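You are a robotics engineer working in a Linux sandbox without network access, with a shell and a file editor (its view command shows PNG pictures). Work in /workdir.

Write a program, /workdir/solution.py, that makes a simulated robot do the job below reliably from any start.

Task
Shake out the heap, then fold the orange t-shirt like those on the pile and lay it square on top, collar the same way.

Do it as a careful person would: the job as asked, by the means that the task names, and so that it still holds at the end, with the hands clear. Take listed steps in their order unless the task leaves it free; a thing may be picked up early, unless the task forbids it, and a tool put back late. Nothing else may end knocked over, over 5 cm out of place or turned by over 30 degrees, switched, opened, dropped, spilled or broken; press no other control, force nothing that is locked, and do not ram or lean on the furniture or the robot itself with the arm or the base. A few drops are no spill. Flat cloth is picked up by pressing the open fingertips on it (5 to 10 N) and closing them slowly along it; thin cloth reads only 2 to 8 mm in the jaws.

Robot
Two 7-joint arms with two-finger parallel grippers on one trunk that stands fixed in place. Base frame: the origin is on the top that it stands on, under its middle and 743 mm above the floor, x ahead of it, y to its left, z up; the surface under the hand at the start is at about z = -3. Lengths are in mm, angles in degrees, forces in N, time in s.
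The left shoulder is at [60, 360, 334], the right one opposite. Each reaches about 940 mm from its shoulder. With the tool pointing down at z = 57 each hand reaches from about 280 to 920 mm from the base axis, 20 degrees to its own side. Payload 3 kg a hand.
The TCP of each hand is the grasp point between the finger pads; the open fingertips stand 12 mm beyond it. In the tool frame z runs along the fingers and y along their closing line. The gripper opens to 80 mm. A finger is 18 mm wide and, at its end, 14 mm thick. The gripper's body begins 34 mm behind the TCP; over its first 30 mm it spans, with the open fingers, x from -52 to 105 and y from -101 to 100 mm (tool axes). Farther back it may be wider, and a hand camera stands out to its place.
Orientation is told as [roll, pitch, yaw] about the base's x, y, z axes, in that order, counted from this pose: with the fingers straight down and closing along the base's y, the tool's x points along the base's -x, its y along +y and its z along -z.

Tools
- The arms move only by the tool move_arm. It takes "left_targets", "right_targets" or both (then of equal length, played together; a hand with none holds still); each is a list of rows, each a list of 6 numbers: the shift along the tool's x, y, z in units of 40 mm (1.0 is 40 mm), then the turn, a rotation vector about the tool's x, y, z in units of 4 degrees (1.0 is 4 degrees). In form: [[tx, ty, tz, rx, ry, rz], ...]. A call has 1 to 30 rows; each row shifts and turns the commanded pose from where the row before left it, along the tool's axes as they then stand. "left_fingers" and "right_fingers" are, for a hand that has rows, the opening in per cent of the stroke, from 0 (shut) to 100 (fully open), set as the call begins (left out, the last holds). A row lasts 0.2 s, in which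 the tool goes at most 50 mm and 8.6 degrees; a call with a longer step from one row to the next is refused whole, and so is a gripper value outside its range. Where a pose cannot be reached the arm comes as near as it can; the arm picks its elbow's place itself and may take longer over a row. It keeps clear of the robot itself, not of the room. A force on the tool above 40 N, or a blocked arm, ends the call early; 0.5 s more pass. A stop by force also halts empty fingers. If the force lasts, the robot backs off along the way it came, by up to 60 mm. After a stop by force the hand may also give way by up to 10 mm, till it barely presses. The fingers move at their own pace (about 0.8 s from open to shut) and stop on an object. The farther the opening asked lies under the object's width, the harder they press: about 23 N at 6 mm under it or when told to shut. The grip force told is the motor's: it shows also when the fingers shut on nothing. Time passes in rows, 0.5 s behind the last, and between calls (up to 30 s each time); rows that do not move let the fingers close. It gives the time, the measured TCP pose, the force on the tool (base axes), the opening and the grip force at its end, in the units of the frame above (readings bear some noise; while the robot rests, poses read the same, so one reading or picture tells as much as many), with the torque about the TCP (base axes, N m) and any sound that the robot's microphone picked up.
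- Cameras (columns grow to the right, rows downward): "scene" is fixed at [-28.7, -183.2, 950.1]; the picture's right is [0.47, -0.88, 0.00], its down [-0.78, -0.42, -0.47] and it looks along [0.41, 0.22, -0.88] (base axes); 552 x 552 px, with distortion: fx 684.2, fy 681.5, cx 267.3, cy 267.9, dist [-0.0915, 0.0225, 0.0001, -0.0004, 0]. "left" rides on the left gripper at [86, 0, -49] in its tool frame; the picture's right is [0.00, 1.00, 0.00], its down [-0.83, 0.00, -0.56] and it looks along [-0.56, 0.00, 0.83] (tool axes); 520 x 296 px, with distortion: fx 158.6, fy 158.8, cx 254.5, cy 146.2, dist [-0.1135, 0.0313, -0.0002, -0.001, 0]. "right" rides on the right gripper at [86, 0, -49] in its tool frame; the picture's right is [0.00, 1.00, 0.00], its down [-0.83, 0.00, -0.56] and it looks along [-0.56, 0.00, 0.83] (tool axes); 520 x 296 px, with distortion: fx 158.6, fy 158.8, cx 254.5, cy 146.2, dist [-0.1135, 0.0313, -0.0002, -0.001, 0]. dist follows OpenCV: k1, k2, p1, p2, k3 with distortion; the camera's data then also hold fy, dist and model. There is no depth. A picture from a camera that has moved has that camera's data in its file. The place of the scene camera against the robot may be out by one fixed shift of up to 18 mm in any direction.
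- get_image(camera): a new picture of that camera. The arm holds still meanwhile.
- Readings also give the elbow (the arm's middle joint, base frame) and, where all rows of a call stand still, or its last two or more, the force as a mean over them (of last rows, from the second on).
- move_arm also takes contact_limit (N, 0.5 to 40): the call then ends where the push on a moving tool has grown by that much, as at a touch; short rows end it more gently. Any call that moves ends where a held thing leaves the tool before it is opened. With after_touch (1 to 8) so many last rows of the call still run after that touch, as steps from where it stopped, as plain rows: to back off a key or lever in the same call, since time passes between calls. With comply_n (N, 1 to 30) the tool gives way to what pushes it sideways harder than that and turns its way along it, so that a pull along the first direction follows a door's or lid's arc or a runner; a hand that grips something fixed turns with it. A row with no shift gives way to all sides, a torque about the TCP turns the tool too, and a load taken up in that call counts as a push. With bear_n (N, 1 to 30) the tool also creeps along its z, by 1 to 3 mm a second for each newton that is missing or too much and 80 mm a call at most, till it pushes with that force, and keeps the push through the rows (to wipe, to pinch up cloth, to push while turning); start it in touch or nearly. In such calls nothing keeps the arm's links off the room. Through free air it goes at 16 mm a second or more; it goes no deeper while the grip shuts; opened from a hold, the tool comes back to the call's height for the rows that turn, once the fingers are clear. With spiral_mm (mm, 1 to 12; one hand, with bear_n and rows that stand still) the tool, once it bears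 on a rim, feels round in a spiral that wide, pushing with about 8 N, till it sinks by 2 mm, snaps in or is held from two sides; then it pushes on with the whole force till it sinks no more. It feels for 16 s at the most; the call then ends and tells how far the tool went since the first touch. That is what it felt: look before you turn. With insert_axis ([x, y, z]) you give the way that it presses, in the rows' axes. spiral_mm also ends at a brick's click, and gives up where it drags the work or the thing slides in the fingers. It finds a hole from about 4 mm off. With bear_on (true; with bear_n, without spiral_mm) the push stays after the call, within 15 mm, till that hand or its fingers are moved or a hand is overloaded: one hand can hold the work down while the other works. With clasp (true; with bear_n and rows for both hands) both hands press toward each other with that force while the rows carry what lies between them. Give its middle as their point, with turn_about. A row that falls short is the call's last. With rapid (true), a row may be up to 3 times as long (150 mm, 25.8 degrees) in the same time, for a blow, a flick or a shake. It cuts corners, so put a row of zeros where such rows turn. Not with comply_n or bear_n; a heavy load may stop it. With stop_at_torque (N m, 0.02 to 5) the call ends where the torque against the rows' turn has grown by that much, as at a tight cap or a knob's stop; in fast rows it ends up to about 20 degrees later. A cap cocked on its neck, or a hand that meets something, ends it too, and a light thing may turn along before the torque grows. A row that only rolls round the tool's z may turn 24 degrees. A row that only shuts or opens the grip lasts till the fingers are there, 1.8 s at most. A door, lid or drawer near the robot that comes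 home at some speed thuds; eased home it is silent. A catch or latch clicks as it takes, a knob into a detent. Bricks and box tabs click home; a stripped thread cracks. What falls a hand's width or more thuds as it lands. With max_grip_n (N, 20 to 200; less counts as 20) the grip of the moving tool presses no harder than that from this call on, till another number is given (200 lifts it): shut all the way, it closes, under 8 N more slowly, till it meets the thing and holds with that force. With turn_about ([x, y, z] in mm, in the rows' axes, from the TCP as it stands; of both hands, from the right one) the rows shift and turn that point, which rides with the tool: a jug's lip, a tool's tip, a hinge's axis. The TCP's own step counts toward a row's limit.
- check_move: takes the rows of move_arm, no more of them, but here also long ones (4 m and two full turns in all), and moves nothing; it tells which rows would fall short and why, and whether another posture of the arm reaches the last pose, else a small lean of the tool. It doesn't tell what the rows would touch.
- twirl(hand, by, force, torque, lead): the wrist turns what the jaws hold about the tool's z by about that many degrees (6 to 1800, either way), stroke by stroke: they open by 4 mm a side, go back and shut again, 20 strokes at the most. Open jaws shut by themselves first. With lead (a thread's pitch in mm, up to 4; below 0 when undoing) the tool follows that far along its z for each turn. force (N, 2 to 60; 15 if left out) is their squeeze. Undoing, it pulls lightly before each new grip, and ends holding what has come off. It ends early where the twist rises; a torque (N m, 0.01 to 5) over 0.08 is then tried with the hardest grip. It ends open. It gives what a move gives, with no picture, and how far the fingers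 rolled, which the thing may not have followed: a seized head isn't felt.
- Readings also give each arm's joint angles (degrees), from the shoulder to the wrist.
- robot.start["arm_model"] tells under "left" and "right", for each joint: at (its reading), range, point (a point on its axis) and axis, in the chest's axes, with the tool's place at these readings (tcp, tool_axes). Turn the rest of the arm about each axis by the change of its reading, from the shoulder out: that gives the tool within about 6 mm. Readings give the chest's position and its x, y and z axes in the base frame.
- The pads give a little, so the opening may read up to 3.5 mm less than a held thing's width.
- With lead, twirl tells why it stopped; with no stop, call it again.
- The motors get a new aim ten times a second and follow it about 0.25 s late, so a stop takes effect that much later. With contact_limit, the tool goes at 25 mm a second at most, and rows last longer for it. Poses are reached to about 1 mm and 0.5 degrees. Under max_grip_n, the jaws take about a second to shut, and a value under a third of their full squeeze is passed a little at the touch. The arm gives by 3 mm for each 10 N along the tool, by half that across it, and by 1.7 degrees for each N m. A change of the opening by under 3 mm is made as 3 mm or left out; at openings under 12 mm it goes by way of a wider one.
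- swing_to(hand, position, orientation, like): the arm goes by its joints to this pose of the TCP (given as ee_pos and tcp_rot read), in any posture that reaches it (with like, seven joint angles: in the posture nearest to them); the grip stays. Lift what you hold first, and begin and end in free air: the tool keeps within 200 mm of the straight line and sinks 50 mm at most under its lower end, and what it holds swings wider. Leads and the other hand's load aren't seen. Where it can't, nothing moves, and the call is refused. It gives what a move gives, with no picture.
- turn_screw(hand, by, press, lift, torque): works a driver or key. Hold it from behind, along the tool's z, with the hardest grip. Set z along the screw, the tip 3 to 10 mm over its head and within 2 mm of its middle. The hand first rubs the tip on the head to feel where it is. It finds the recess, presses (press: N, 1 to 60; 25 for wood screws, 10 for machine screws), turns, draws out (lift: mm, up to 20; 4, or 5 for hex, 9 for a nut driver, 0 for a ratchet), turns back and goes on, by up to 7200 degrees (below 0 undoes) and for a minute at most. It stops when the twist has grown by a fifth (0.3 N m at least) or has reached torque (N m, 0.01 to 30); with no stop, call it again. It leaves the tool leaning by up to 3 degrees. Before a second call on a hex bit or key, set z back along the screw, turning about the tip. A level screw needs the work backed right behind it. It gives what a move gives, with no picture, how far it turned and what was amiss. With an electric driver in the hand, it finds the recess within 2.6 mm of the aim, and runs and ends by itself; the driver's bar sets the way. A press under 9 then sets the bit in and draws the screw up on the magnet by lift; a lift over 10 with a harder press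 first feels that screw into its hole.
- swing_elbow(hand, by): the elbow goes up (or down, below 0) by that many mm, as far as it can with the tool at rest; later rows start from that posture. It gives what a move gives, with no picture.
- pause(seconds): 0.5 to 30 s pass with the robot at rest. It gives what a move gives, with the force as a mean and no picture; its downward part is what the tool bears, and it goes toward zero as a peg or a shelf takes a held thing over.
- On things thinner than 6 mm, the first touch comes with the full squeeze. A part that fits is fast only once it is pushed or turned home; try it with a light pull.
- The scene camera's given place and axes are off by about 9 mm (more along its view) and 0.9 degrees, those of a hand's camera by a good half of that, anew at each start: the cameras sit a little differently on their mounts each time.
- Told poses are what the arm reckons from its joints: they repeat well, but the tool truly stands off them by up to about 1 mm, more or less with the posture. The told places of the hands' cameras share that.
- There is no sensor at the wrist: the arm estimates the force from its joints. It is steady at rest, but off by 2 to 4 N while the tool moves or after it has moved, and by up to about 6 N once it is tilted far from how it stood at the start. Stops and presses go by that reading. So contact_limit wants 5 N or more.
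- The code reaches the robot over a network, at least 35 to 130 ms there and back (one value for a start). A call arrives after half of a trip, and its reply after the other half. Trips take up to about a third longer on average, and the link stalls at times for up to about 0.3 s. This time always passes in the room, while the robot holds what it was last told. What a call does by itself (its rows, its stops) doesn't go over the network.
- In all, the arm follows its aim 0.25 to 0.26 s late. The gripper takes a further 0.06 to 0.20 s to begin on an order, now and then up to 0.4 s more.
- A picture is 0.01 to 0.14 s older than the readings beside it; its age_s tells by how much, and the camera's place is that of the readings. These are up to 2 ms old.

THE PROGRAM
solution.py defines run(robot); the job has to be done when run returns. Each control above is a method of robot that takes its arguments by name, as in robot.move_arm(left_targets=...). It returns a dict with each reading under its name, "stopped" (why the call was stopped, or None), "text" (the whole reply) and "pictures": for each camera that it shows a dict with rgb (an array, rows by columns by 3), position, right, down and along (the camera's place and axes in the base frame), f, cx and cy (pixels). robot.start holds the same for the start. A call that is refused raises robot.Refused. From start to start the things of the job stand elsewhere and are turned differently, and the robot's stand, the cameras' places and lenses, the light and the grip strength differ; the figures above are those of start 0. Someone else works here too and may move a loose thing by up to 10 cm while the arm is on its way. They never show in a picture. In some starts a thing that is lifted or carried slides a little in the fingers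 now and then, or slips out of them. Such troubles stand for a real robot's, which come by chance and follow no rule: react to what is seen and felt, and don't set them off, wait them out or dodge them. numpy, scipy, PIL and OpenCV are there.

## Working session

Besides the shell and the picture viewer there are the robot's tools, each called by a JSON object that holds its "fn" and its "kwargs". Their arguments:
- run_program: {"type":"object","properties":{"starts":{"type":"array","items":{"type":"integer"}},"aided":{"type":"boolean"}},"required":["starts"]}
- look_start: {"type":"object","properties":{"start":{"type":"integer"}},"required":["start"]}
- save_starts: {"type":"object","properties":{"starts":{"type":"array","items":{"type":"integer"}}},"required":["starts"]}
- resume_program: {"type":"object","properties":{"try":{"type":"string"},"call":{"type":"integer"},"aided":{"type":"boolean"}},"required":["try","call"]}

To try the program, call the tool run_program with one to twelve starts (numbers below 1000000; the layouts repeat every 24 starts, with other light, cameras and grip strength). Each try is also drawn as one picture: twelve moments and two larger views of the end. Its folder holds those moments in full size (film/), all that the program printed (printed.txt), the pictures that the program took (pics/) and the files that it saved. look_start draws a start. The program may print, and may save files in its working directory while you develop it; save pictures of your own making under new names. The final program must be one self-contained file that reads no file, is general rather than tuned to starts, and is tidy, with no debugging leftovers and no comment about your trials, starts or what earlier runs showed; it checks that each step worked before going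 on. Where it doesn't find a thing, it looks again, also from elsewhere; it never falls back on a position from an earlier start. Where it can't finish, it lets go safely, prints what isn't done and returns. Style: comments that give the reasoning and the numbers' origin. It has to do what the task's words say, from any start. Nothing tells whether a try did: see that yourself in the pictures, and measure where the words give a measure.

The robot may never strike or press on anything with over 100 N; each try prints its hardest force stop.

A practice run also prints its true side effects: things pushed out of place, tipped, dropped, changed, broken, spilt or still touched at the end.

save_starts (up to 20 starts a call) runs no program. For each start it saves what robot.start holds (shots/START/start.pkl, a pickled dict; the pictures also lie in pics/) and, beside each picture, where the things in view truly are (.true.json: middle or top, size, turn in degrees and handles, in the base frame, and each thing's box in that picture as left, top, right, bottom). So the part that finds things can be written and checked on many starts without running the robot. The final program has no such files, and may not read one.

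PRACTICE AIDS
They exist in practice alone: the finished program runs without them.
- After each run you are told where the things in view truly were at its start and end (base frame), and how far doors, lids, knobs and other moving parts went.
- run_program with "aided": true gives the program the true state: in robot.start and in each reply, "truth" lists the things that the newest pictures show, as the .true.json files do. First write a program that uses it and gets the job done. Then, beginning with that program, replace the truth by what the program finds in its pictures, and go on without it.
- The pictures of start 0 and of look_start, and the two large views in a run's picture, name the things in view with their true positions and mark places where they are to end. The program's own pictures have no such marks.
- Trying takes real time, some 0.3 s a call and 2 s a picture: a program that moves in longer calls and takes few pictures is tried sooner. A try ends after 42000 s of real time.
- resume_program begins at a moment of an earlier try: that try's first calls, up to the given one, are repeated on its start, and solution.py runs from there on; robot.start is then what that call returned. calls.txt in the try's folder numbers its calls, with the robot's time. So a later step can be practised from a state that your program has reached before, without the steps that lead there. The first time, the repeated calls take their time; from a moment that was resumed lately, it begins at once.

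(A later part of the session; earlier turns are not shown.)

```bash
cd /workdir && cat src/10_base.py src/20_arms.py
```

```text
"""Shake out a crumpled t-shirt, fold it like those on the pile and lay it on top.

Lengths are in mm, angles in degrees, forces in N; places are in the base frame.
"""
import contextlib
import functools
import itertools

import cv2
import numpy as np
from scipy import ndimage, optimize
from scipy.sparse import csgraph
from scipy.spatial.transform import Rotation

HANDS = ("left", "right")
SIDE = {"left": 1, "right": -1}
OTHER = {"left": "right", "right": "left"}


class Trouble(Exception):
    """A step did not work; the job looks at the shirt again and goes on from there."""


# ---------------------------------------------------------------- plane geometry

def norm(v):
    return np.linalg.norm(v, axis=-1)


def unit(v):
    v = np.asarray(v, float)
    return v / np.maximum(norm(v), 1e-9)[..., None]


def heading(angle):
    return np.stack([np.cos(np.radians(angle)), np.sin(np.radians(angle))], -1)


def angle_of(v):
    return np.degrees(np.arctan2(v[..., 1], v[..., 0]))


def wrap(angle):
    return (angle + 180) % 360 - 180


def left_of(v):
    return np.stack([-v[..., 1], v[..., 0]], -1)


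def box(x0, x1, y0, y1):
    return np.array([[x0, y0], [x1, y0], [x1, y1], [x0, y1]], float)


def outline_points(polygon, spacing):
    """Points at even spacing round a closed polygon."""
    ring = np.vstack([polygon, polygon[:1]])
    run = np.concatenate([[0], np.cumsum(norm(np.diff(ring, axis=0)))])
    marks = np.arange(0, run[-1], spacing)
    return np.stack([np.interp(marks, run, ring[:, k]) for k in (0, 1)], -1)


class Frame:
    """A place and heading on the table. For a shirt, x runs from hem to collar."""

    def __init__(self, origin, angle):
        self.origin, self.angle = np.array(origin, float), float(angle)
        self.x = heading(angle)
        self.y = left_of(self.x)

    def to_base(self, local):
        return self.origin + np.asarray(local, float) @ np.array([self.x, self.y])

    def to_local(self, xy):
        return (np.asarray(xy, float) - self.origin) @ np.array([self.x, self.y]).T

    def moved(self, local, turn=0):
        return Frame(self.to_base(local), self.angle + turn)

    def offset_of(self, other):
        """The move that takes this frame to another."""
        return self.to_local(other.origin), wrap(other.angle - self.angle)

    @property
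    def place(self):
        return np.append(self.origin, self.angle)

    @classmethod
    def at(cls, place):
        return cls(place[:2], place[2])


class Grid:
    """A square top-down map; rows run along the base's x, columns along its y."""

    def __init__(self, centre, reach, cell):
        self.cell = cell
        self.corner = np.asarray(centre, float) - reach
        self.shape = (int(2 * reach / cell) + 1,) * 2
        self.xy = self.corner + cell * np.moveaxis(np.indices(self.shape), 0, -1)

    def index(self, xy):
        return (np.asarray(xy, float) - self.corner) / self.cell

    def sample(self, values, xy):
        where = np.moveaxis(self.index(np.atleast_2d(xy)), -1, 0)
        return ndimage.map_coordinates(values, where, order=1, mode="nearest", output=float)

    def fill(self, *polygons):
        mask = np.zeros(self.shape, np.uint8)
        for polygon in polygons:
            cv2.fillPoly(mask, [np.int32(self.index(polygon)[:, ::-1] * 16)], 1, shift=4)
        return mask > 0

    def depth_in(self, mask):
        """Distance to the mask's edge: positive inside it, negative outside."""
        inside, outside = (cv2.distanceTransform(np.uint8(m), cv2.DIST_L2, 5) for m in (mask, ~mask))
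        return np.where(mask, inside - 0.5, 0.5 - outside) * self.cell

    def outline(self, mask):
        rings = cv2.findContours(np.uint8(mask), cv2.RETR_EXTERNAL, cv2.CHAIN_APPROX_NONE)[0]
        return self.corner + self.cell * max(rings, key=cv2.contourArea)[:, 0, ::-1]


def largest_part(mask):
    labels, count = ndimage.label(mask)
    return labels == 1 + np.bincount(labels.ravel())[1:].argmax() if count else mask


def opened(mask, size):
    """The mask without what is thinner than size cells."""
    disc = cv2.getStructuringElement(cv2.MORPH_ELLIPSE, (size, size))
    return cv2.morphologyEx(np.uint8(mask), cv2.MORPH_OPEN, disc) > 0


# ---------------------------------------------------------------- the arms' shape and reach

# A pose is [x, y, z, yaw, pitch, roll] of the TCP. At yaw 0 the fingers close along y and the
# camera is on the -x side; a positive pitch leans the hand away from its camera. A way is an
# array of poses, and "ways" holds one for each hand that moves.
SHOULDER = {hand: np.array([60.0, 360 * SIDE[hand], 334]) for hand in HANDS}
UPPER_ARM, FOREARM, WRIST_OFFSET, HAND_LENGTH = 327, 393, 88, 207     # from the arm model
WRIST_SPAN = (225, 716)           # shoulder to wrist, with the elbow at the ends of its range
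JOINT_RANGE = 164                 # of the first and the last joint, either way from its middle
FINGERTIP = 12                    # beyond the TCP
STROKE = 80
EDGE_TILT = 4.5                   # sets one open fingertip lower by the cloth's thickness
UP = np.array([0, 0, 1.0])

# Balls [x, y, z, radius] that cover a hand (tool frame) and the mast between the arms, and balls
# [share of the link, offset along the joint's axis, radius] for the arm's links. They are fitted
# to where check_move says that the arms meet, and agree with it to about 20 mm.
HAND_BALLS = np.array([[0, 0, -5, 25], [0, -75, -65, 31], [0, 75, -65, 31], [70, 0, -60, 32],
                       [0, -45, -135, 38], [0, 45, -135, 38], [0, 0, -220, 48]], float)
MAST_BALLS = np.array([[0, 0, 25, 45], [30, 0, 100, 22], [-25, 0, 100, 22], [-80, 0, 100, 22]]
                      + [[-0.2 * (z - 110), 0, z, 20] for z in range(170, 900, 50)], float)
FOREARM_BALLS = ((0, -100, 42), (0, 100, 42), (0.25, -60, 45), (0.25, 60, 45), (0.6, 0, 55))
UPPER_ARM_BALLS = ((0, -90, 52), (0, 90, 52), (0.5, 0, 55), (1, -60, 78), (1, 60, 78))
HAND_CORNERS = np.array([[*xy, -34] for xy in [*box(-32, 32, -100, 100), (105, 0), (-52, 0)]])


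def pose(xy, z, yaw, pitch=0, roll=0):
    xy = np.asarray(xy, float)
    return np.stack(np.broadcast_arrays(xy[..., 0], xy[..., 1], z, yaw, pitch, roll), -1)


def raised(poses, by):
    return poses + np.array([0, 0, by, 0, 0, 0])


def part(ways, poses):
    return {hand: way[poses] for hand, way in ways.items()}


def along_way(way, marks):
    """The poses at fractional places in a way."""
    count = way.shape[-2]
    return np.transpose([np.interp(marks, range(count), own) for own in np.eye(count)]) @ way


def tool_axes(poses):
    turns = Rotation.from_euler("ZYX", poses.reshape(-1, 6)[:, 3:], degrees=True)
    return (turns.as_matrix() * [-1, 1, -1]).reshape(poses.shape[:-1] + (3, 3))


def bearing(hand, poses):
    return angle_of(poses[..., :2] - SHOULDER[hand][:2])


def wrist_turn(hand, poses, wrist):
    """How far the last joint stands from the middle of its range, which is at -45."""
    upright = poses[..., 3] - bearing(hand, wrist) + 45 * SIDE[hand]
    to_wrist = angle_of(np.einsum("...i,...ij->...j", wrist - poses[..., :3], tool_axes(poses)))
    return upright + wrap(to_wrist + 45 * SIDE[hand] - upright)


def unwound(hand, way):
    """The way with whole turns taken off its yaw, so that it begins in the wrist's range."""
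    way = np.array(way, float, ndmin=2)
    first = way[..., :1, :]
    way[..., 3] -= 360 * np.round(wrist_turn(hand, first, elbow_and_wrist(hand, first)[1]) / 360)
    return way


def turned_round(way):
    """The same grips with the camera on the hand's other side."""
    return way * [1, 1, 1, 1, -1, -1] + [0, 0, 0, 180, 0, 0]


def leaned(hand, way):
    """The way with the hand leant where upright it would barely reach."""
    height = way[..., 2] + HAND_LENGTH - SHOULDER[hand][2]
    near = np.sqrt(np.maximum((WRIST_SPAN[0] + 22) ** 2 - np.maximum(height, 0) ** 2, 0))
    far = np.sqrt(np.maximum((WRIST_SPAN[1] - 25) ** 2 - height ** 2, 0))
    outward = heading(way[..., 3] - bearing(hand, way))       # how pitch and roll move the wrist
    # The camera and the hand's body keep off the table, and a pinch needs both fingertips down.
    roll = np.interp(way[..., 2], (20, 25, 60), (EDGE_TILT, 16, 28))
    way = way.copy()
    for axis, limits in enumerate(((-14, 25), (-roll, roll))):
        radius = (norm(way[..., :2] - SHOULDER[hand][:2]) - WRIST_OFFSET
                  + HAND_LENGTH * (np.radians(way[..., 4:]) * outward).sum(-1))
        lean = np.degrees((np.clip(radius, near, far) - radius) / HAND_LENGTH)
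        way[..., 4 + axis] = np.clip(
            way[..., 4 + axis] + lean * outward[..., axis] / np.maximum(outward[..., axis] ** 2, 0.3), *limits)
    return way


def through_gap(hand, way):
    """The way with the wrist kept before the mast, where the hand goes past it on the other arm's side."""
    back = (70, -150 * SIDE[hand]) - way[:, :2]
    x, y = (np.minimum(norm(back) / HAND_LENGTH, 0.9)[:, None] * heading(angle_of(back) - way[:, 3])).T
    lean = np.degrees([np.arctan2(x, np.sqrt(1 - x * x - y * y)), -np.arcsin(y)])
    return np.where(back[:, :1] > 0, pose(way[:, :2], way[:, 2], way[:, 3], *lean), leaned(hand, way))


def elbow_and_wrist(hand, poses):
    """Where they stand with the elbow up."""
    along_tool, shoulder = tool_axes(poses)[..., 2], SHOULDER[hand]
    flange = poses[..., :3] - HAND_LENGTH * along_tool
    back = unit((shoulder - flange) * [1, 1, 0]) + 0.3 * UP       # roughly along the forearm
    wrist = flange + WRIST_OFFSET * unit(back - along_tool * (back * along_tool).sum(-1, keepdims=True))
    span, out = norm(wrist - shoulder)[..., None], unit(wrist - shoulder)
    foot = (span ** 2 + UPPER_ARM ** 2 - FOREARM ** 2) / (2 * span)
    rise = np.sqrt(np.maximum(UPPER_ARM ** 2 - foot ** 2, 0))
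    return shoulder + foot * out + rise * unit(UP - out * out[..., 2:]), wrist


def arm_shape(hand, poses):
    """Balls that cover the arm, and how far it is from its joints' ends."""
    axes, shoulder = tool_axes(poses), SHOULDER[hand]
    elbow, wrist = elbow_and_wrist(hand, poses)
    balls = [(poses[..., :3] + axes @ ball[:3], ball[3]) for ball in HAND_BALLS]
    wrist_axis = unit(np.cross(axes[..., 2], wrist - poses[..., :3]))
    elbow_axis = unit(np.cross(UP, wrist - shoulder))
    balls += [(wrist + share * (elbow - wrist) + aside * wrist_axis, r) for share, aside, r in FOREARM_BALLS]
    balls += [(elbow + share * (shoulder - elbow) + aside * elbow_axis, r) for share, aside, r in UPPER_ARM_BALLS]
    balls.append((np.broadcast_to(shoulder - 230 * UP, elbow.shape), 105))
    turn = np.maximum(abs(wrist_turn(hand, poses, wrist)), abs(bearing(hand, wrist)))
    # A hand that is low has to come down past the shoulder's height, where the span is least.
    least_span = norm(np.maximum(wrist - shoulder, [-np.inf, -np.inf, 0]))
    slack = np.min([least_span - WRIST_SPAN[0], WRIST_SPAN[1] - norm(wrist - shoulder),
                    norm((wrist - shoulder)[..., :2]) - 80,         # over the shoulder, the arm would spin
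                    4 * (JOINT_RANGE - 3 - turn)], axis=0)          # a degree counts as 4 mm
    return (np.stack([b[0] for b in balls], -2), np.array([b[1] for b in balls])), slack


def gap(first, second):
    """The least distance between two sets of balls."""
    a, b = np.float32(first[0]), np.float32(second[0])
    squares = (a * a).sum(-1)[..., None] + (b * b).sum(-1)[..., None, :] - 2 * a @ np.swapaxes(b, -1, -2)
    return (np.sqrt(np.abs(squares)) - np.float32(first[1][:, None] + second[1])).min((-1, -2))


def own_clearances(shape, slack):
    """How far one arm keeps from its joints' ends, the mast and its own shoulder."""
    at, radii = shape
    return [slack, gap(shape, (MAST_BALLS[:, :3], MAST_BALLS[:, 3])),
            gap((at[..., :7, :], radii[:7]), (at[..., -4:, :], radii[-4:]))]


def clearances(ways):
    """All clearances of the arms, pose by pose; a hand that has no way is parked."""
    left, right = (arm_shape(hand, ways.get(hand, PARKED[hand][None])) for hand in HANDS)
    return own_clearances(*left) + own_clearances(*right) + [gap(left[0], right[0])]


def least(rooms):
    """The least of several clearances all along a way."""
    return functools.reduce(np.minimum, rooms).min(-1)


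def underside(poses):
    """The lowest corners of a hand's body and camera."""
    return poses[..., None, :3] + HAND_CORNERS @ np.swapaxes(tool_axes(poses), -1, -2)


def posture(hand, goal):
    """The joint angles for a pose with the elbow up and the wrist not wound round."""
    elbow, wrist = elbow_and_wrist(hand, goal)
    toward, side = bearing(hand, wrist), SIDE[hand]
    upper, fore, tool = (np.degrees(np.arctan2(link[:2] @ heading(toward), link[2]))
                         for link in (elbow - SHOULDER[hand], wrist - elbow, -tool_axes(goal)[:, 2]))
    upper, fore = upper - 14.6, fore % 360 + 12.1       # the elbow joint lies off both links' axes
    return np.array([-side * toward, upper, 0, fore - upper, 0, 180 + tool - fore,
                     side * wrist_turn(hand, goal, wrist) - 45]).tolist()


# ---------------------------------------------------------------- moving

PARKED = {hand: pose((400, 480 * SIDE[hand]), 400, 0) for hand in HANDS}
IN_GAP = {hand: pose((50, 150 * SIDE[hand]), 480, -87 * SIDE[hand]) for hand in HANDS}
ROW_TIME = 0.2
BRISK, CALM, GENTLE, CREEP = 235, 150, 80, 8      # speeds in mm/s
EMPTY_JAWS = 0.35                 # a single ply of the cloth reads twice this


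def swung_aside(hand, at):
    """A pose a little higher and farther round the shoulder, away from the other arm."""
    shoulder, turn = SHOULDER[hand][:2], 22 * SIDE[hand]
    return pose(Frame(shoulder, turn).to_base(at[:2] - shoulder), max(at[2], 180), at[3] + turn, *at[4:])


def swing_costs(hand, stops):
    """The costs of a hand's swings between its stops, as [from, to, the other hand's stop].

    The robot's own way round an obstacle grazes it, so swings that pass near anything are dear.
    """
    own, shoulder = stops[hand], SHOULDER[hand][:2]
    polar = np.column_stack([norm(own[:, :2] - shoulder), bearing(hand, own), own[:, 2:]])
    ways = polar[:, None, None] + np.linspace(0, 1, 16)[:, None] * (polar - polar[:, None])[:, :, None]
    ways[..., :2] = shoulder + ways[..., :1] * heading(ways[..., 1])
    shape, slack = arm_shape(hand, ways[:, :, None])
    _, from_mast, _ = own_clearances(shape, slack)
    room = np.minimum(gap(shape, arm_shape(OTHER[hand], stops[OTHER[hand]][:, None])[0]), from_mast + 30)
    lengths = norm(np.diff(ways, axis=2)).sum(-1, keepdims=True)
    return np.minimum(lengths / 20, 1) + (lengths + 1) / 1000 * (1 + (np.maximum(70 - room, 0) / 12) ** 4).mean(-1)


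class Arms:
    """Both arms, moved through poses in the base frame."""

    def __init__(self, robot):
        self.robot, self.reading = robot, robot.start

    def pose(self, hand):
        return unwound(hand, [*self.reading[hand + "_ee_pos"], *self.reading[hand + "_tcp_rot"][::-1]])[0]

    def force(self, hand):
        return np.array(self.reading[hand + "_contact_force"])

    def opening(self, hand):
        return self.reading[hand + "_gripper_width"]

    def rows(self, hand, way):
        """The tool's own steps that lead from where it is through these poses."""
        way = np.vstack([self.pose(hand), way])
        axes = tool_axes(way)
        shifts = np.einsum("nij,ni->nj", axes[:-1], np.diff(way[:, :3], axis=0))
        turns = Rotation.from_matrix(np.swapaxes(axes[:-1], 1, 2) @ axes[1:]).as_rotvec(degrees=True)
        return np.hstack([shifts / 40, turns / 4]).round(5).tolist()

    def play(self, rows, opening=None, **options):
        """Run rows. Gives the reason of a stop, if contact_limit asks for one."""
        call = {hand + "_targets": steps for hand, steps in rows.items()}
        if opening is not None:
            call.update({hand + "_fingers": 100 * opening / STROKE for hand in rows})
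        try:
            self.reading = self.robot.move_arm(**call, **options)
        except self.robot.Refused as refusal:
            raise Trouble(f"a move was refused: {refusal}")
        if self.reading["stopped"] and "contact_limit" not in options:
            raise Trouble(self.reading["stopped"])
        return self.reading["stopped"]

    def stay(self, hands, opening=None, **options):
        """Come to rest, or let the fingers go to an opening."""
        self.play({hand: [[0] * 6] for hand in hands}, opening, **options)

    def in_steps(self, ways, speeds=None):
        """A pose for each row, going straight from pose to pose; without speeds, 30 at most."""
        ways = {hand: np.vstack([self.pose(hand), way]) for hand, way in ways.items()}
        for way in ways.values():
            way[0, 3] = way[1, 3] + wrap(way[0, 3] - way[1, 3])
        legs = np.array([np.diff(way, axis=0) for way in ways.values()])
        # A row may turn by a degree for each 7.5 mm that it may go.
        lengths = np.maximum(norm(legs[..., :3]), 7.5 * norm(legs[..., 3:])).max(0) + 1e-6
        strides = lengths.sum() / (30 - len(lengths)) if speeds is None else ROW_TIME * np.asarray(speeds)
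        marks = np.concatenate([leg + np.arange(1, n + 1) / n for leg, n in enumerate(np.ceil(lengths / strides))])
        return {hand: along_way(way, marks) for hand, way in ways.items()}

    def follow(self, ways, speeds=BRISK, opening=None, **options):
        """Go through the ways' poses, all hands in step, with a speed for each leg or for all."""
        ways, setbacks = self.in_steps(ways, speeds), 0
        while rows := {hand: self.rows(hand, way[:30]) for hand, way in ways.items() if len(way)}:
            if stop := self.play(rows, opening, **options):
                return stop
            off = np.max([norm(way[:30, :3] - self.pose(hand)[:3]) for hand, way in ways.items()], axis=0)
            if off[-1] < 20:
                ways = part(ways, slice(30, None))
            elif (setbacks := setbacks + 1) > 3:
                raise Trouble("a hand fell short of its aim")
            else:
                log('SETBACK', self.reading.get('text', '').split('reach')[-1][:200])
                self.raise_elbows(ways)
                ways = self.in_steps(part(ways, slice(min(off.argmin() + 2, len(off) - 1), None)), np.min(speeds))

    def can_follow(self, ways):
        try:
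            reply = self.robot.check_move(**{hand + "_targets": self.rows(hand, way)
                                             for hand, way in self.in_steps(ways).items()})
        except self.robot.Refused:
            return False
        return reply["text"].startswith("every row is in reach")

    def rise(self, hands, height):
        """Lift the hands straight to a height, or as near to it as they come."""
        with contextlib.suppress(Trouble):
            self.follow({hand: raised(self.pose(hand), max(height - self.pose(hand)[2], 0)) for hand in hands}, CALM)

    def touch(self, goals):
        """Lower each hand toward its pose till it barely presses on something."""
        while goals and (stop := self.follow(goals, CREEP, contact_limit=6)):
            goals = {hand: goal for hand, goal in goals.items() if f"({OTHER[hand]} hand)" in stop}

    def swing(self, hand, goal):
        try:
            self.reading = self.robot.swing_to(hand=hand, position=goal[:3].tolist(), like=posture(hand, goal),
                                               orientation=wrap(goal[:2:-1]).tolist())
        except self.robot.Refused as refusal:
            log('SWING', hand, goal, refusal)
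            return False
        log('swing', hand, goal, self.reading['t'], self.reading[hand + '_joint angles'], self.reading['stopped'])
        if self.reading["stopped"]:
            raise Trouble(self.reading["stopped"])
        return True

    def travel(self, goals):
        """Swing the empty hands to these poses, one at a time and well clear of each other."""
        stops = {}
        for hand in HANDS:
            ends = self.pose(hand), unwound(hand, goals.get(hand, PARKED[hand]))[0]
            stops[hand] = np.array([*ends, *(swung_aside(hand, end) for end in ends), PARKED[hand], IN_GAP[hand]])
        # A state is 6 times the left hand's stop plus the right one's: they go from 0 to 7.
        costs = (np.einsum("acb,bd->abcd", swing_costs("left", stops), np.eye(6))
                 + np.einsum("bda,ac->abcd", swing_costs("right", stops), np.eye(6))).reshape(36, 36)
        state, refusals = 0, 0
        while state != 7:
            following = csgraph.dijkstra(costs.T.copy(), indices=7, return_predecessors=True)[1][state]
            hand, stop = ("left", following // 6) if following % 6 == state % 6 else ("right", following % 6)
            if norm(self.pose(hand) - stops[hand][stop]) < 5 or self.swing(hand, stops[hand][stop]):
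                state = following
            elif (refusals := refusals + 1) > 2:
                raise Trouble("the arms are in each other's way")
            else:
                costs[state, following] = 0

    def raise_elbows(self, hands):
        """An elbow that has drifted to the side would drift on, and run into the mast or a joint's end."""
        for hand in hands:
            if self.reading[hand + "_elbow"][2] < elbow_and_wrist(hand, self.pose(hand))[0][2] - 4:
                log('ELBOW', hand, self.reading[hand + '_joint angles'], self.reading[hand + '_elbow'], elbow_and_wrist(hand, self.pose(hand))[0], self.pose(hand))
                with contextlib.suppress(self.robot.Refused):
                    self.reading = self.robot.swing_elbow(hand=hand, by=300)
                log('elbow', self.reading['t'], self.reading[hand + '_joint angles'], self.reading[hand + '_elbow'], self.pose(hand), self.reading['stopped'])
```

```bash
cd /workdir && cat src/30_vision.py src/35_shirt.py
```

```text
# ---------------------------------------------------------------- pictures

# For one material, red - green rises and falls again as the light grows, because the cameras
# compress highlights. This is that curve for wood, over the green value. Measured against it,
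# a material reads about the same in light and shadow, and the cloth 1.8 times the table.
WOOD_CURVE = ((15, 30, 60, 90, 120, 150, 180, 210, 235, 255), (10, 18, 26, 34, 38, 35, 30, 25, 17, 10))
CLOTH_OVER_TABLE = 1.8

# Where a true-mounted hand camera sees the open fingertips (column of the inner edge, row of
# the top edge; the mean over many mountings), and how far they are along its view.
FINGERTIP_PIXELS = np.array([[193.9, 197.05], [315.1, 197.05]])
FINGERTIP_DEPTH = 97.0


def smoothed(picture):
    return cv2.GaussianBlur(np.float32(picture["rgb"]), (0, 0), 0.7)


def undistort(picture, pixels):
    matrix = np.array([[picture["f"], 0, picture["cx"]], [0, picture["fy"], picture["cy"]], [0, 0, 1]])
    return cv2.undistortPoints(np.float64(pixels)[:, None], matrix, np.float64(picture["dist"]))[:, 0]


class HandCamera:
    """A hand camera's mounting error, blind pixels and table colour, from its own pictures."""

    def __init__(self, pictures):
        # The hand is grey in every picture; all else is wood-coloured in at least one.
        colour = np.max([rgb[..., 0] - rgb[..., 2] for rgb in map(smoothed, pictures)], axis=0)
        tips = np.array([self._fingertip(colour, *tip) for tip in FINGERTIP_PIXELS])
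        if np.abs(tips - FINGERTIP_PIXELS).max() > 24 or abs(tips[0, 1] - tips[1, 1]) > 6:
            tips = FINGERTIP_PIXELS
        # The fingertips are so near that they show the camera's shift, hardly its tilt.
        due, seen = (undistort(pictures[0], t) for t in (FINGERTIP_PIXELS, tips))
        depth = FINGERTIP_DEPTH * np.ptp(due[:, 0]) / np.ptp(seen[:, 0])
        self.shift = FINGERTIP_DEPTH * np.append(due.mean(0), 1) - depth * np.append(seen.mean(0), 1)

        blind = np.zeros(colour.shape, np.uint8)
        finger = np.array([[7, -7], [-32, -7], [-130, 95], [-25, 95], [7, 40]])
        for tip, mirror in zip(tips, (1, -1)):
            cv2.fillPoly(blind, [np.int32(tip + finger * [mirror, 1])], 1)
        body = np.flatnonzero(np.median(colour[225:, 215:295], axis=1)
                              < 0.65 * np.median(colour[180:220, 215:295]))
        blind[225 + (body[0] if len(body) else 70) - 12:] = 1
        self.blind = blind > 0

        # The robot stands on the table, so there is table between and before its arms' feet.
        ahead = Grid((250, 0), 220, 10).xy
        self.table_colour = 1
        self.table_colour = np.nanmedian([View(p, self).on_plane("redness", ahead, 0) for p in pictures])

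    @staticmethod
    def _fingertip(colour, column, row, zoom=4):
        inward = 1 if column < colour.shape[1] / 2 else -1
        left, top = int(column - 15 * inward - 40), int(row - 26)
        window = cv2.resize(colour[top:top + 70, left:left + 80], None, fx=zoom, fy=zoom)
        grey = window < np.percentile(window, [6, 60]).mean()
        rows, columns = np.nonzero(largest_part(opened(grey, 4 * zoom + 1)))
        if not len(rows):
            return np.zeros(2)
        edge = columns.max() if inward > 0 else columns.min()
        return np.array([left, top]) + (np.array([edge, rows.min()]) + 0.5) / zoom - 0.5


class View:
    """One picture of a hand camera, to be read at places in the base frame."""

    def __init__(self, picture, camera):
        self.picture, self.camera = picture, camera
        self.axes = np.array([picture[k] for k in ("right", "down", "along")], float)
        self.position = picture["position"] + camera.shift @ self.axes
        rgb = smoothed(picture)
        rgb[camera.blind] = np.nan
        red, green, blue = np.moveaxis(rgb, -1, 0)
        redness = (red - green) / np.interp(green, *WOOD_CURVE)
        # Hue tells cloth from wood less clearly than redness does, but sheen doesn't change it.
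        hue = (red - green) / np.maximum(red - blue + 12, 25) + 0.0012 * np.maximum(green, 90)
        self.layers = {
            "green": green, "redness": redness, "hue": hue,
            # 1 on cloth, 0 on the table, about -0.5 on the floor, -1.3 on grey, less on blue
            "orange": (redness / camera.table_colour - 1) / (CLOTH_OVER_TABLE - 1),
            "trust": np.interp(red, (246, 253), (1, 0.1)),      # colour is lost where red clips
        }

    def learn_wood(self, xy, z, bare):
        """Measure colours against this picture's own bare table, at each brightness."""
        bare = bare & (self.on_plane("orange", xy, z) > -0.6)
        levels = np.int32(self.on_plane("green", xy, z)[bare] / 8)
        known = np.flatnonzero(np.bincount(levels) > 30)
        if len(known):
            wood = {name: np.interp(self.layers["green"], 8 * known + 4,
                                    ndimage.median(self.on_plane(name, xy, z)[bare], levels, known))
                    for name in ("redness", "hue")}
            # Flat cloth is 0.55 redder than wood, and 0.11 farther in hue.
            self.layers["orange"] = ((self.layers["redness"] / wood["redness"] - 1) / 0.55
                                     + np.maximum(self.layers["hue"] - wood["hue"], -0.11) / 0.11) / 2

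    def on_plane(self, layer, xy, z):
        """A layer's values at these places on a level plane; NaN where they aren't seen."""
        picture = self.picture
        ray = (xy - self.position[:2]) @ self.axes[:, :2].T + (z - self.position[2]) * self.axes[:, 2]
        depth = np.maximum(ray[..., 2], 1)
        x, y = ray[..., 0] / depth, ray[..., 1] / depth
        k1, k2, p1, p2, k3 = picture["dist"]
        r2 = x * x + y * y
        bulge = 1 + r2 * (k1 + r2 * (k2 + r2 * k3))
        column = (x * bulge + 2 * p1 * x * y + p2 * (r2 + 2 * x * x)) * picture["f"] + picture["cx"]
        row = (y * bulge + p1 * (r2 + 2 * y * y) + 2 * p2 * x * y) * picture["fy"] + picture["cy"]
        column, row = (np.float32(np.clip(v, -9, 9999)) for v in (column, row))
        return cv2.remap(np.float32(self.layers[layer]), column, row, cv2.INTER_LINEAR,
                         borderMode=cv2.BORDER_CONSTANT, borderValue=np.nan)


def fused(views, xy, z):
    """How orange these places are by all views together; NaN where none shows them."""
    orange, trust = (np.array([view.on_plane(layer, xy, z) for view in views]) for layer in ("orange", "trust"))
    weight = np.nansum(trust * np.isfinite(orange), 0)
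    return np.nansum(trust * np.clip(orange, -1, 0.8), 0) / np.where(weight > 0, weight, np.nan)


def mean_seen(maps, unseen=0.0):
    """The mean of several maps over those that show each place."""
    count = np.isfinite(maps).sum(0)
    return np.where(count, np.nansum(maps, 0) / np.maximum(count, 1), unseen)


def best_match(grid, values, pattern, reach, angles):
    """The frame in which pattern(local places) agrees best with a map, and how well."""
    patch = Grid((0, 0), grid.cell * round(reach / grid.cell), grid.cell)
    found = []
    for angle in angles:
        kernel = np.float32(pattern(Frame((0, 0), angle).to_local(patch.xy)))
        score = cv2.filter2D(np.float32(values), -1, kernel, borderType=cv2.BORDER_CONSTANT)
        best = np.unravel_index(score.argmax(), score.shape)
        found.append((Frame(grid.xy[best], angle), score[best]))
    return max(found, key=lambda match: match[1])


def depth_in_box(local, size):
    return (np.asarray(size) / 2 - np.abs(local)).min(-1)


# ---------------------------------------------------------------- table and pile

TABLE_SIZE = (1200, 800)          # measured in top-down maps


def find_table(views):
    """The table top: wood just inside its edges and something else just outside."""
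    grid = Grid((250, 0), 1100, 10)
    maps = np.array([view.on_plane("orange", grid.xy, 0) for view in views])
    maps[maps < -0.95] = np.nan       # the grey robot hides what is behind it
    wood = mean_seen(np.clip(maps + 0.3, -0.25, 0.25))

    def edges(local):
        depth = depth_in_box(local, TABLE_SIZE)
        return np.clip(depth / 10, -1, 1) * (np.abs(depth) < 50) + 0.15 * (depth > 0)

    rough, _ = best_match(grid, wood, edges, 800, range(0, 180, 4))
    return best_match(grid, wood, edges, 800, rough.angle + np.arange(-3, 3.1, 0.75))[0]


# The folded shirts on the pile, in the frame of the top one (x toward the collar).
PILE_SIZE = (244, 215)
PILE_OUTLINE = box(-122, 134, -116, 116)      # with the shirt below, which lies a little askew
PILE_HEIGHT = 42
DISC, DISC_RADIUS = np.array([-22, 6]), 23.5  # the print: a white disc over three blue bars
BARS = ((-40, 53), (-57, 37), (-73, 21))      # each bar's x from the disc, and its half length
PRINT_MIDDLE, PRINT_REACH = DISC - (26, 0), 66


def ink(local):
    x, y = np.moveaxis(local - DISC, -1, 0)
    return np.any([np.hypot(x, y) < DISC_RADIUS] + [(abs(x - at) < 4.5) & (abs(y) < half) for at, half in BARS], 0)


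def print_pattern(local):
    """Weights that set the print against the cloth about it."""
    inked = ink(local)
    plain = (abs(local - PRINT_MIDDLE).max(-1) < PRINT_REACH) & ~inked
    return plain / plain.sum() - inked / inked.sum()


def find_print(views, z, guess, reach):
    """The frame of a folded shirt within reach of a guess, by its print; None if that isn't seen."""
    def orange(xy):
        return mean_seen(np.clip([view.on_plane("orange", xy, z) for view in views], -1.3, 0.6), 0.6)

    grid = Grid(guess.origin, reach + 110, 4)
    rough, _ = best_match(grid, orange(grid.xy) - 0.6, print_pattern, 132, guess.angle + np.arange(-42, 43, 6))
    local = Grid(PRINT_MIDDLE, PRINT_REACH, 2).xy

    def unlike(place, blur):
        maps = (ndimage.gaussian_filter(np.float32(m), blur).ravel() for m in (ink(local), orange(Frame.at(place).to_base(local))))
        return np.dot(*(unit(m - m.mean()) for m in maps))

    place = rough.place
    for blur in (4, 1.5):
        fit = optimize.minimize(unlike, place, blur, "Nelder-Mead",
                                options={"initial_simplex": place + 5 * np.eye(4, 3), "xatol": 0.1})
        place = fit.x
    return Frame.at(place) if fit.fun < -0.65 else None


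def find_pile(views, table, table_z):
    """The top shirt of the pile, roughly: a cloth rectangle that bears the print."""
    grid = Grid(table.origin, 760, 6)
    allowed = depth_in_box(table.to_local(grid.xy), TABLE_SIZE) > -20
    maps = np.array([view.on_plane("orange", grid.xy, table_z + PILE_HEIGHT) for view in views])
    for layer in maps:
        cloth = ndimage.binary_fill_holes(ndimage.binary_closing(layer > 0.45, iterations=2))
        layer[(layer < -0.6) & ~cloth] = np.nan       # grey that is not the print: the robot
    orange = np.where(allowed, mean_seen(np.clip(maps, -1, 1)), 0)

    def pile(local):
        depth = depth_in_box(local, PILE_SIZE) - 8
        inside, outside = (depth > 0) & (depth < 35), (depth < 0) & (depth > -35)
        return inside / inside.sum() - 0.5 * outside / outside.sum() + 0.6 * print_pattern(local)

    return best_match(grid, orange, pile, 210, range(0, 360, 10))[0]


# ---------------------------------------------------------------- the shirt's outline

class Shape:
    """An outline that the shirt should have at some stage, in its own frame."""

    def __init__(self, outline):
        self.outline, self.edge = outline, outline_points(outline, 12)
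        self.middle, self.area = self.edge.mean(0), cv2.contourArea(np.float32(outline))
        self.grid = Grid(self.middle, 400, 2)
        self.depth_map = self.grid.depth_in(self.grid.fill(outline))

    def depth(self, local):
        return self.grid.sample(self.depth_map, local)

    def fit(self, cloth, guess):
        def misses(place):
            depth = self.depth(Frame.at(place).to_local(cloth.edge))
            return depth - np.clip(depth, 0, cloth.unseen)

        return Frame.at(optimize.least_squares(misses, guess.place, loss="cauchy", f_scale=8).x)

    def flaw(self, cloth, frame):
        """How far the cloth sticks out of this outline or falls short of it; sleeves may."""
        body = self.edge[abs(self.edge[:, 1]) <= HEM[1]]
        return max(-self.depth(frame.to_local(cloth.edge)).min(), cloth.lack(frame.to_base(body)).max())


# The flat shirt, measured in top-down maps; x runs from the hem to the collar.
HEM, ARMPIT, CUFF_LOW, CUFF, SHOULDER_SEAM, NECK = HALF_SHIRT = np.array(
    [[0, 177], [277, 177], [275, 222], [355, 265], [430, 160], [468, 55]], float)
PRINT = np.array([300.0, 0])
MIRROR = np.array([1, -1])
CREASE = PILE_SIZE[1] / 2         # the side folds lie so far from the middle
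FLAT = Shape(np.vstack([HALF_SHIRT, [[456, 0]], HALF_SHIRT[::-1] * MIRROR]))
ONE_SIDE_IN = {side: Shape(np.minimum(FLAT.outline, (np.inf, CREASE)) * (1, side)) for side in (1, -1)}
STRIP = Shape(np.clip(FLAT.outline, -CREASE, (np.inf, CREASE)))
PACKET = Shape(box(-0.5, 0.5, -0.5, 0.5) * PILE_SIZE)
PACKET_THICKNESS = 16
OVERHANG = 70                     # so much cloth may hang over the table's edge
BRINK = 10                        # and that edge is known to within this


class Cloth:
    """The shirt as seen from above: its mask in a map and its outline."""

    def __init__(self, grid, mask, orange, on_table):
        self.grid, self.mask, self.orange = grid, mask, orange
        self.depth = grid.depth_in(mask)
        self.edge = outline_points(ndimage.gaussian_filter1d(grid.outline(mask), 1.5, axis=0, mode="wrap"), 6)
        self.middle = grid.xy[mask].mean(0)
        self.area = mask.sum() * grid.cell ** 2
        # Where the outline runs along the table's edge, more cloth may hang down out of sight.
        self.unseen = OVERHANG * (grid.sample(on_table, self.edge) < BRINK)
        self.lacking = np.maximum(np.clip(on_table - BRINK, -self.depth - OVERHANG, -self.depth), 0)

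    def lack(self, points):
        """How far the cloth falls short of these points."""
        return self.grid.sample(self.lacking, points)

    def corner(self, near, outward):
        """The point of the outline that juts out most in a direction, near a given one."""
        apart = self.edge - near
        return self.edge[np.argmax(apart @ outward - norm(apart) ** 2 / 90)]

    def edge_from(self, frame, start, toward):
        """Where a ray last leaves the cloth, all in a frame's own axes."""
        ray = start + np.arange(400)[::-1, None] * np.asarray(toward)
        return ray[np.minimum(self.grid.sample(self.depth, frame.to_base(ray)), 0).argmax()]

    def cut_off(self):
        """The points of the outline at which the pictures end."""
        return self.edge[self.grid.sample(self.grid.depth_in(np.isnan(self.orange)), self.edge) > -6]

    def ends(self):
        """The two points of the outline that are farthest apart."""
        apart = norm(self.edge[:, None] - self.edge)
        return self.edge[list(np.unravel_index(apart.argmax(), apart.shape))]

    def tips(self):
        """Lobes and corners, the one with the narrowest neck first: it is likely a sleeve."""
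        hull = self.grid.fill(cv2.convexHull(np.float32(self.edge))[:, 0])
        notch = self.grid.sample(self.grid.depth_in(hull), self.edge)
        lobes = []
        for steps in range(8, 20):
            before, after = np.roll(self.edge, steps, 0), np.roll(self.edge, -steps, 0)
            in_cloth = self.grid.sample(self.depth, (before + after) / 2) > 0
            set_off = 40 + np.minimum(np.roll(notch, steps), np.roll(notch, -steps)) - notch
            lobes.append(in_cloth * set_off * steps / (norm(after - before) + 20))
        lobes = ndimage.gaussian_filter1d(np.max(lobes, axis=0), 1, mode="wrap")
        peaks = np.flatnonzero(lobes == ndimage.maximum_filter1d(lobes, 17, mode="wrap"))
        return self.edge[peaks[np.argsort(-lobes[peaks])]]

    def shows_print(self):
        return ((self.depth > 10) & (self.orange < -0.2)).sum() * self.grid.cell ** 2 > 400


class Lie:
    """The shirt lying flat but for one straight fold, which may also miss it altogether."""

    def __init__(self, numbers):
        x, y, angle, fold_angle, self.fold_offset = self.numbers = numbers
        self.frame = Frame(np.array([x, y]) - FLAT.middle[0] * heading(angle), angle)
        self.fold_normal = heading(fold_angle)

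    def past_fold(self, local):
        return (local - FLAT.middle) @ self.fold_normal - self.fold_offset

    def place(self, local):
        """Where these points of the flat shirt lie."""
        over = np.maximum(self.past_fold(local), 0)[..., None]
        return self.frame.to_base(local - 2 * over * self.fold_normal)

    def overlap(self, local):
        """How deep these points lie over or under the part on the fold's other side."""
        mirrored = local - 2 * self.past_fold(local)[..., None] * self.fold_normal
        return FLAT.depth(mirrored)

    def misses(self, cloth):
        """How far the seen outline is from this one, and this one outside the seen."""
        local = self.frame.to_local(cloth.edge[::2])
        depth = np.minimum(np.maximum(FLAT.depth(local), self.overlap(local)), -self.past_fold(local))
        return np.append(depth - np.clip(depth, 0, cloth.unseen[::2]), cloth.lack(self.place(FLAT.edge)))

    def misfit(self, cloth):
        return np.sqrt((self.misses(cloth) ** 2).sum() / len(cloth.edge[::2]))


def radii(points, centre):
    """How far a shape reaches from a centre, in 72 directions."""
    reach = np.zeros(72)
    np.maximum.at(reach, np.int32(np.round(angle_of(points - centre) / 5)) % 72, norm(points - centre))
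    return reach


@functools.lru_cache
def folded_shapes():
    """Fold, middle and radii of the shirt for folds all over it."""
    points = FLAT.grid.xy[::4, ::4][FLAT.depth_map[::4, ::4] > 0]
    shapes = []
    for fold in itertools.product(range(0, 360, 10), range(0, 241, 20)):
        lying = Lie((0, 0, 0, *fold)).place(points)
        cells = np.unique(np.round(lying / 12) @ [1, 1j]).mean() * 12
        middle = np.array([cells.real, cells.imag])
        shapes.append((fold, middle, radii(lying, middle)))
    return [np.array(column) for column in zip(*shapes)]


def fit_lie(cloth):
    """The once-folded shirt whose outline is most like the one seen."""
    folds, middles, reaches = folded_shapes()
    seen = radii(cloth.grid.xy[cloth.mask], cloth.middle)
    unlike = np.array([np.abs(reaches - np.roll(seen, -turn)).mean(1) for turn in range(72)])
    lies = []
    for turn in np.argsort(unlike.min(1))[:14]:
        shape = unlike[turn].argmin()
        guess = [*Frame(cloth.middle, 5 * turn).to_base(-middles[shape]), 5 * turn, *folds[shape]]
        lies.append(Lie(optimize.least_squares(lambda numbers: Lie(numbers).misses(cloth), guess,
                                               loss="soft_l1", f_scale=10, max_nfev=25).x))
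    return min(lies, key=lambda lie: lie.misfit(cloth))


def find_cloth(views, table, table_z, pile):
    """The largest patch of cloth on the table besides the pile; None if there is none."""
    grid = Grid(table.origin, 760, 3)
    on_table = depth_in_box(table.to_local(grid.xy), TABLE_SIZE)
    corners = pile.to_base(PILE_OUTLINE)
    hidden = np.zeros(grid.shape, bool)
    for view in views:
        eye = view.position
        beyond = eye[:2] + (corners - eye[:2]) / (1 - PILE_HEIGHT / (eye[2] - table_z))
        hidden |= grid.fill(cv2.convexHull(np.float32(np.vstack([corners, beyond])))[:, 0])

    def patch(orange, level):
        mask = largest_part(opened((orange > level) & (on_table > -50) & ~hidden, 3))
        return ndimage.binary_fill_holes(~opened(~mask, 3))

    rough = patch(fused(views, grid.xy, table_z + 4), 0.45)
    for view in views:
        view.learn_wood(grid.xy, table_z, (on_table > 20) & (grid.depth_in(rough | hidden) < -15))
    orange = fused(views, grid.xy, table_z + 4)
    mask = patch(orange, 0.45)
    return Cloth(grid, mask, orange, on_table) if mask.sum() * grid.cell ** 2 > 100 * 100 else None
```

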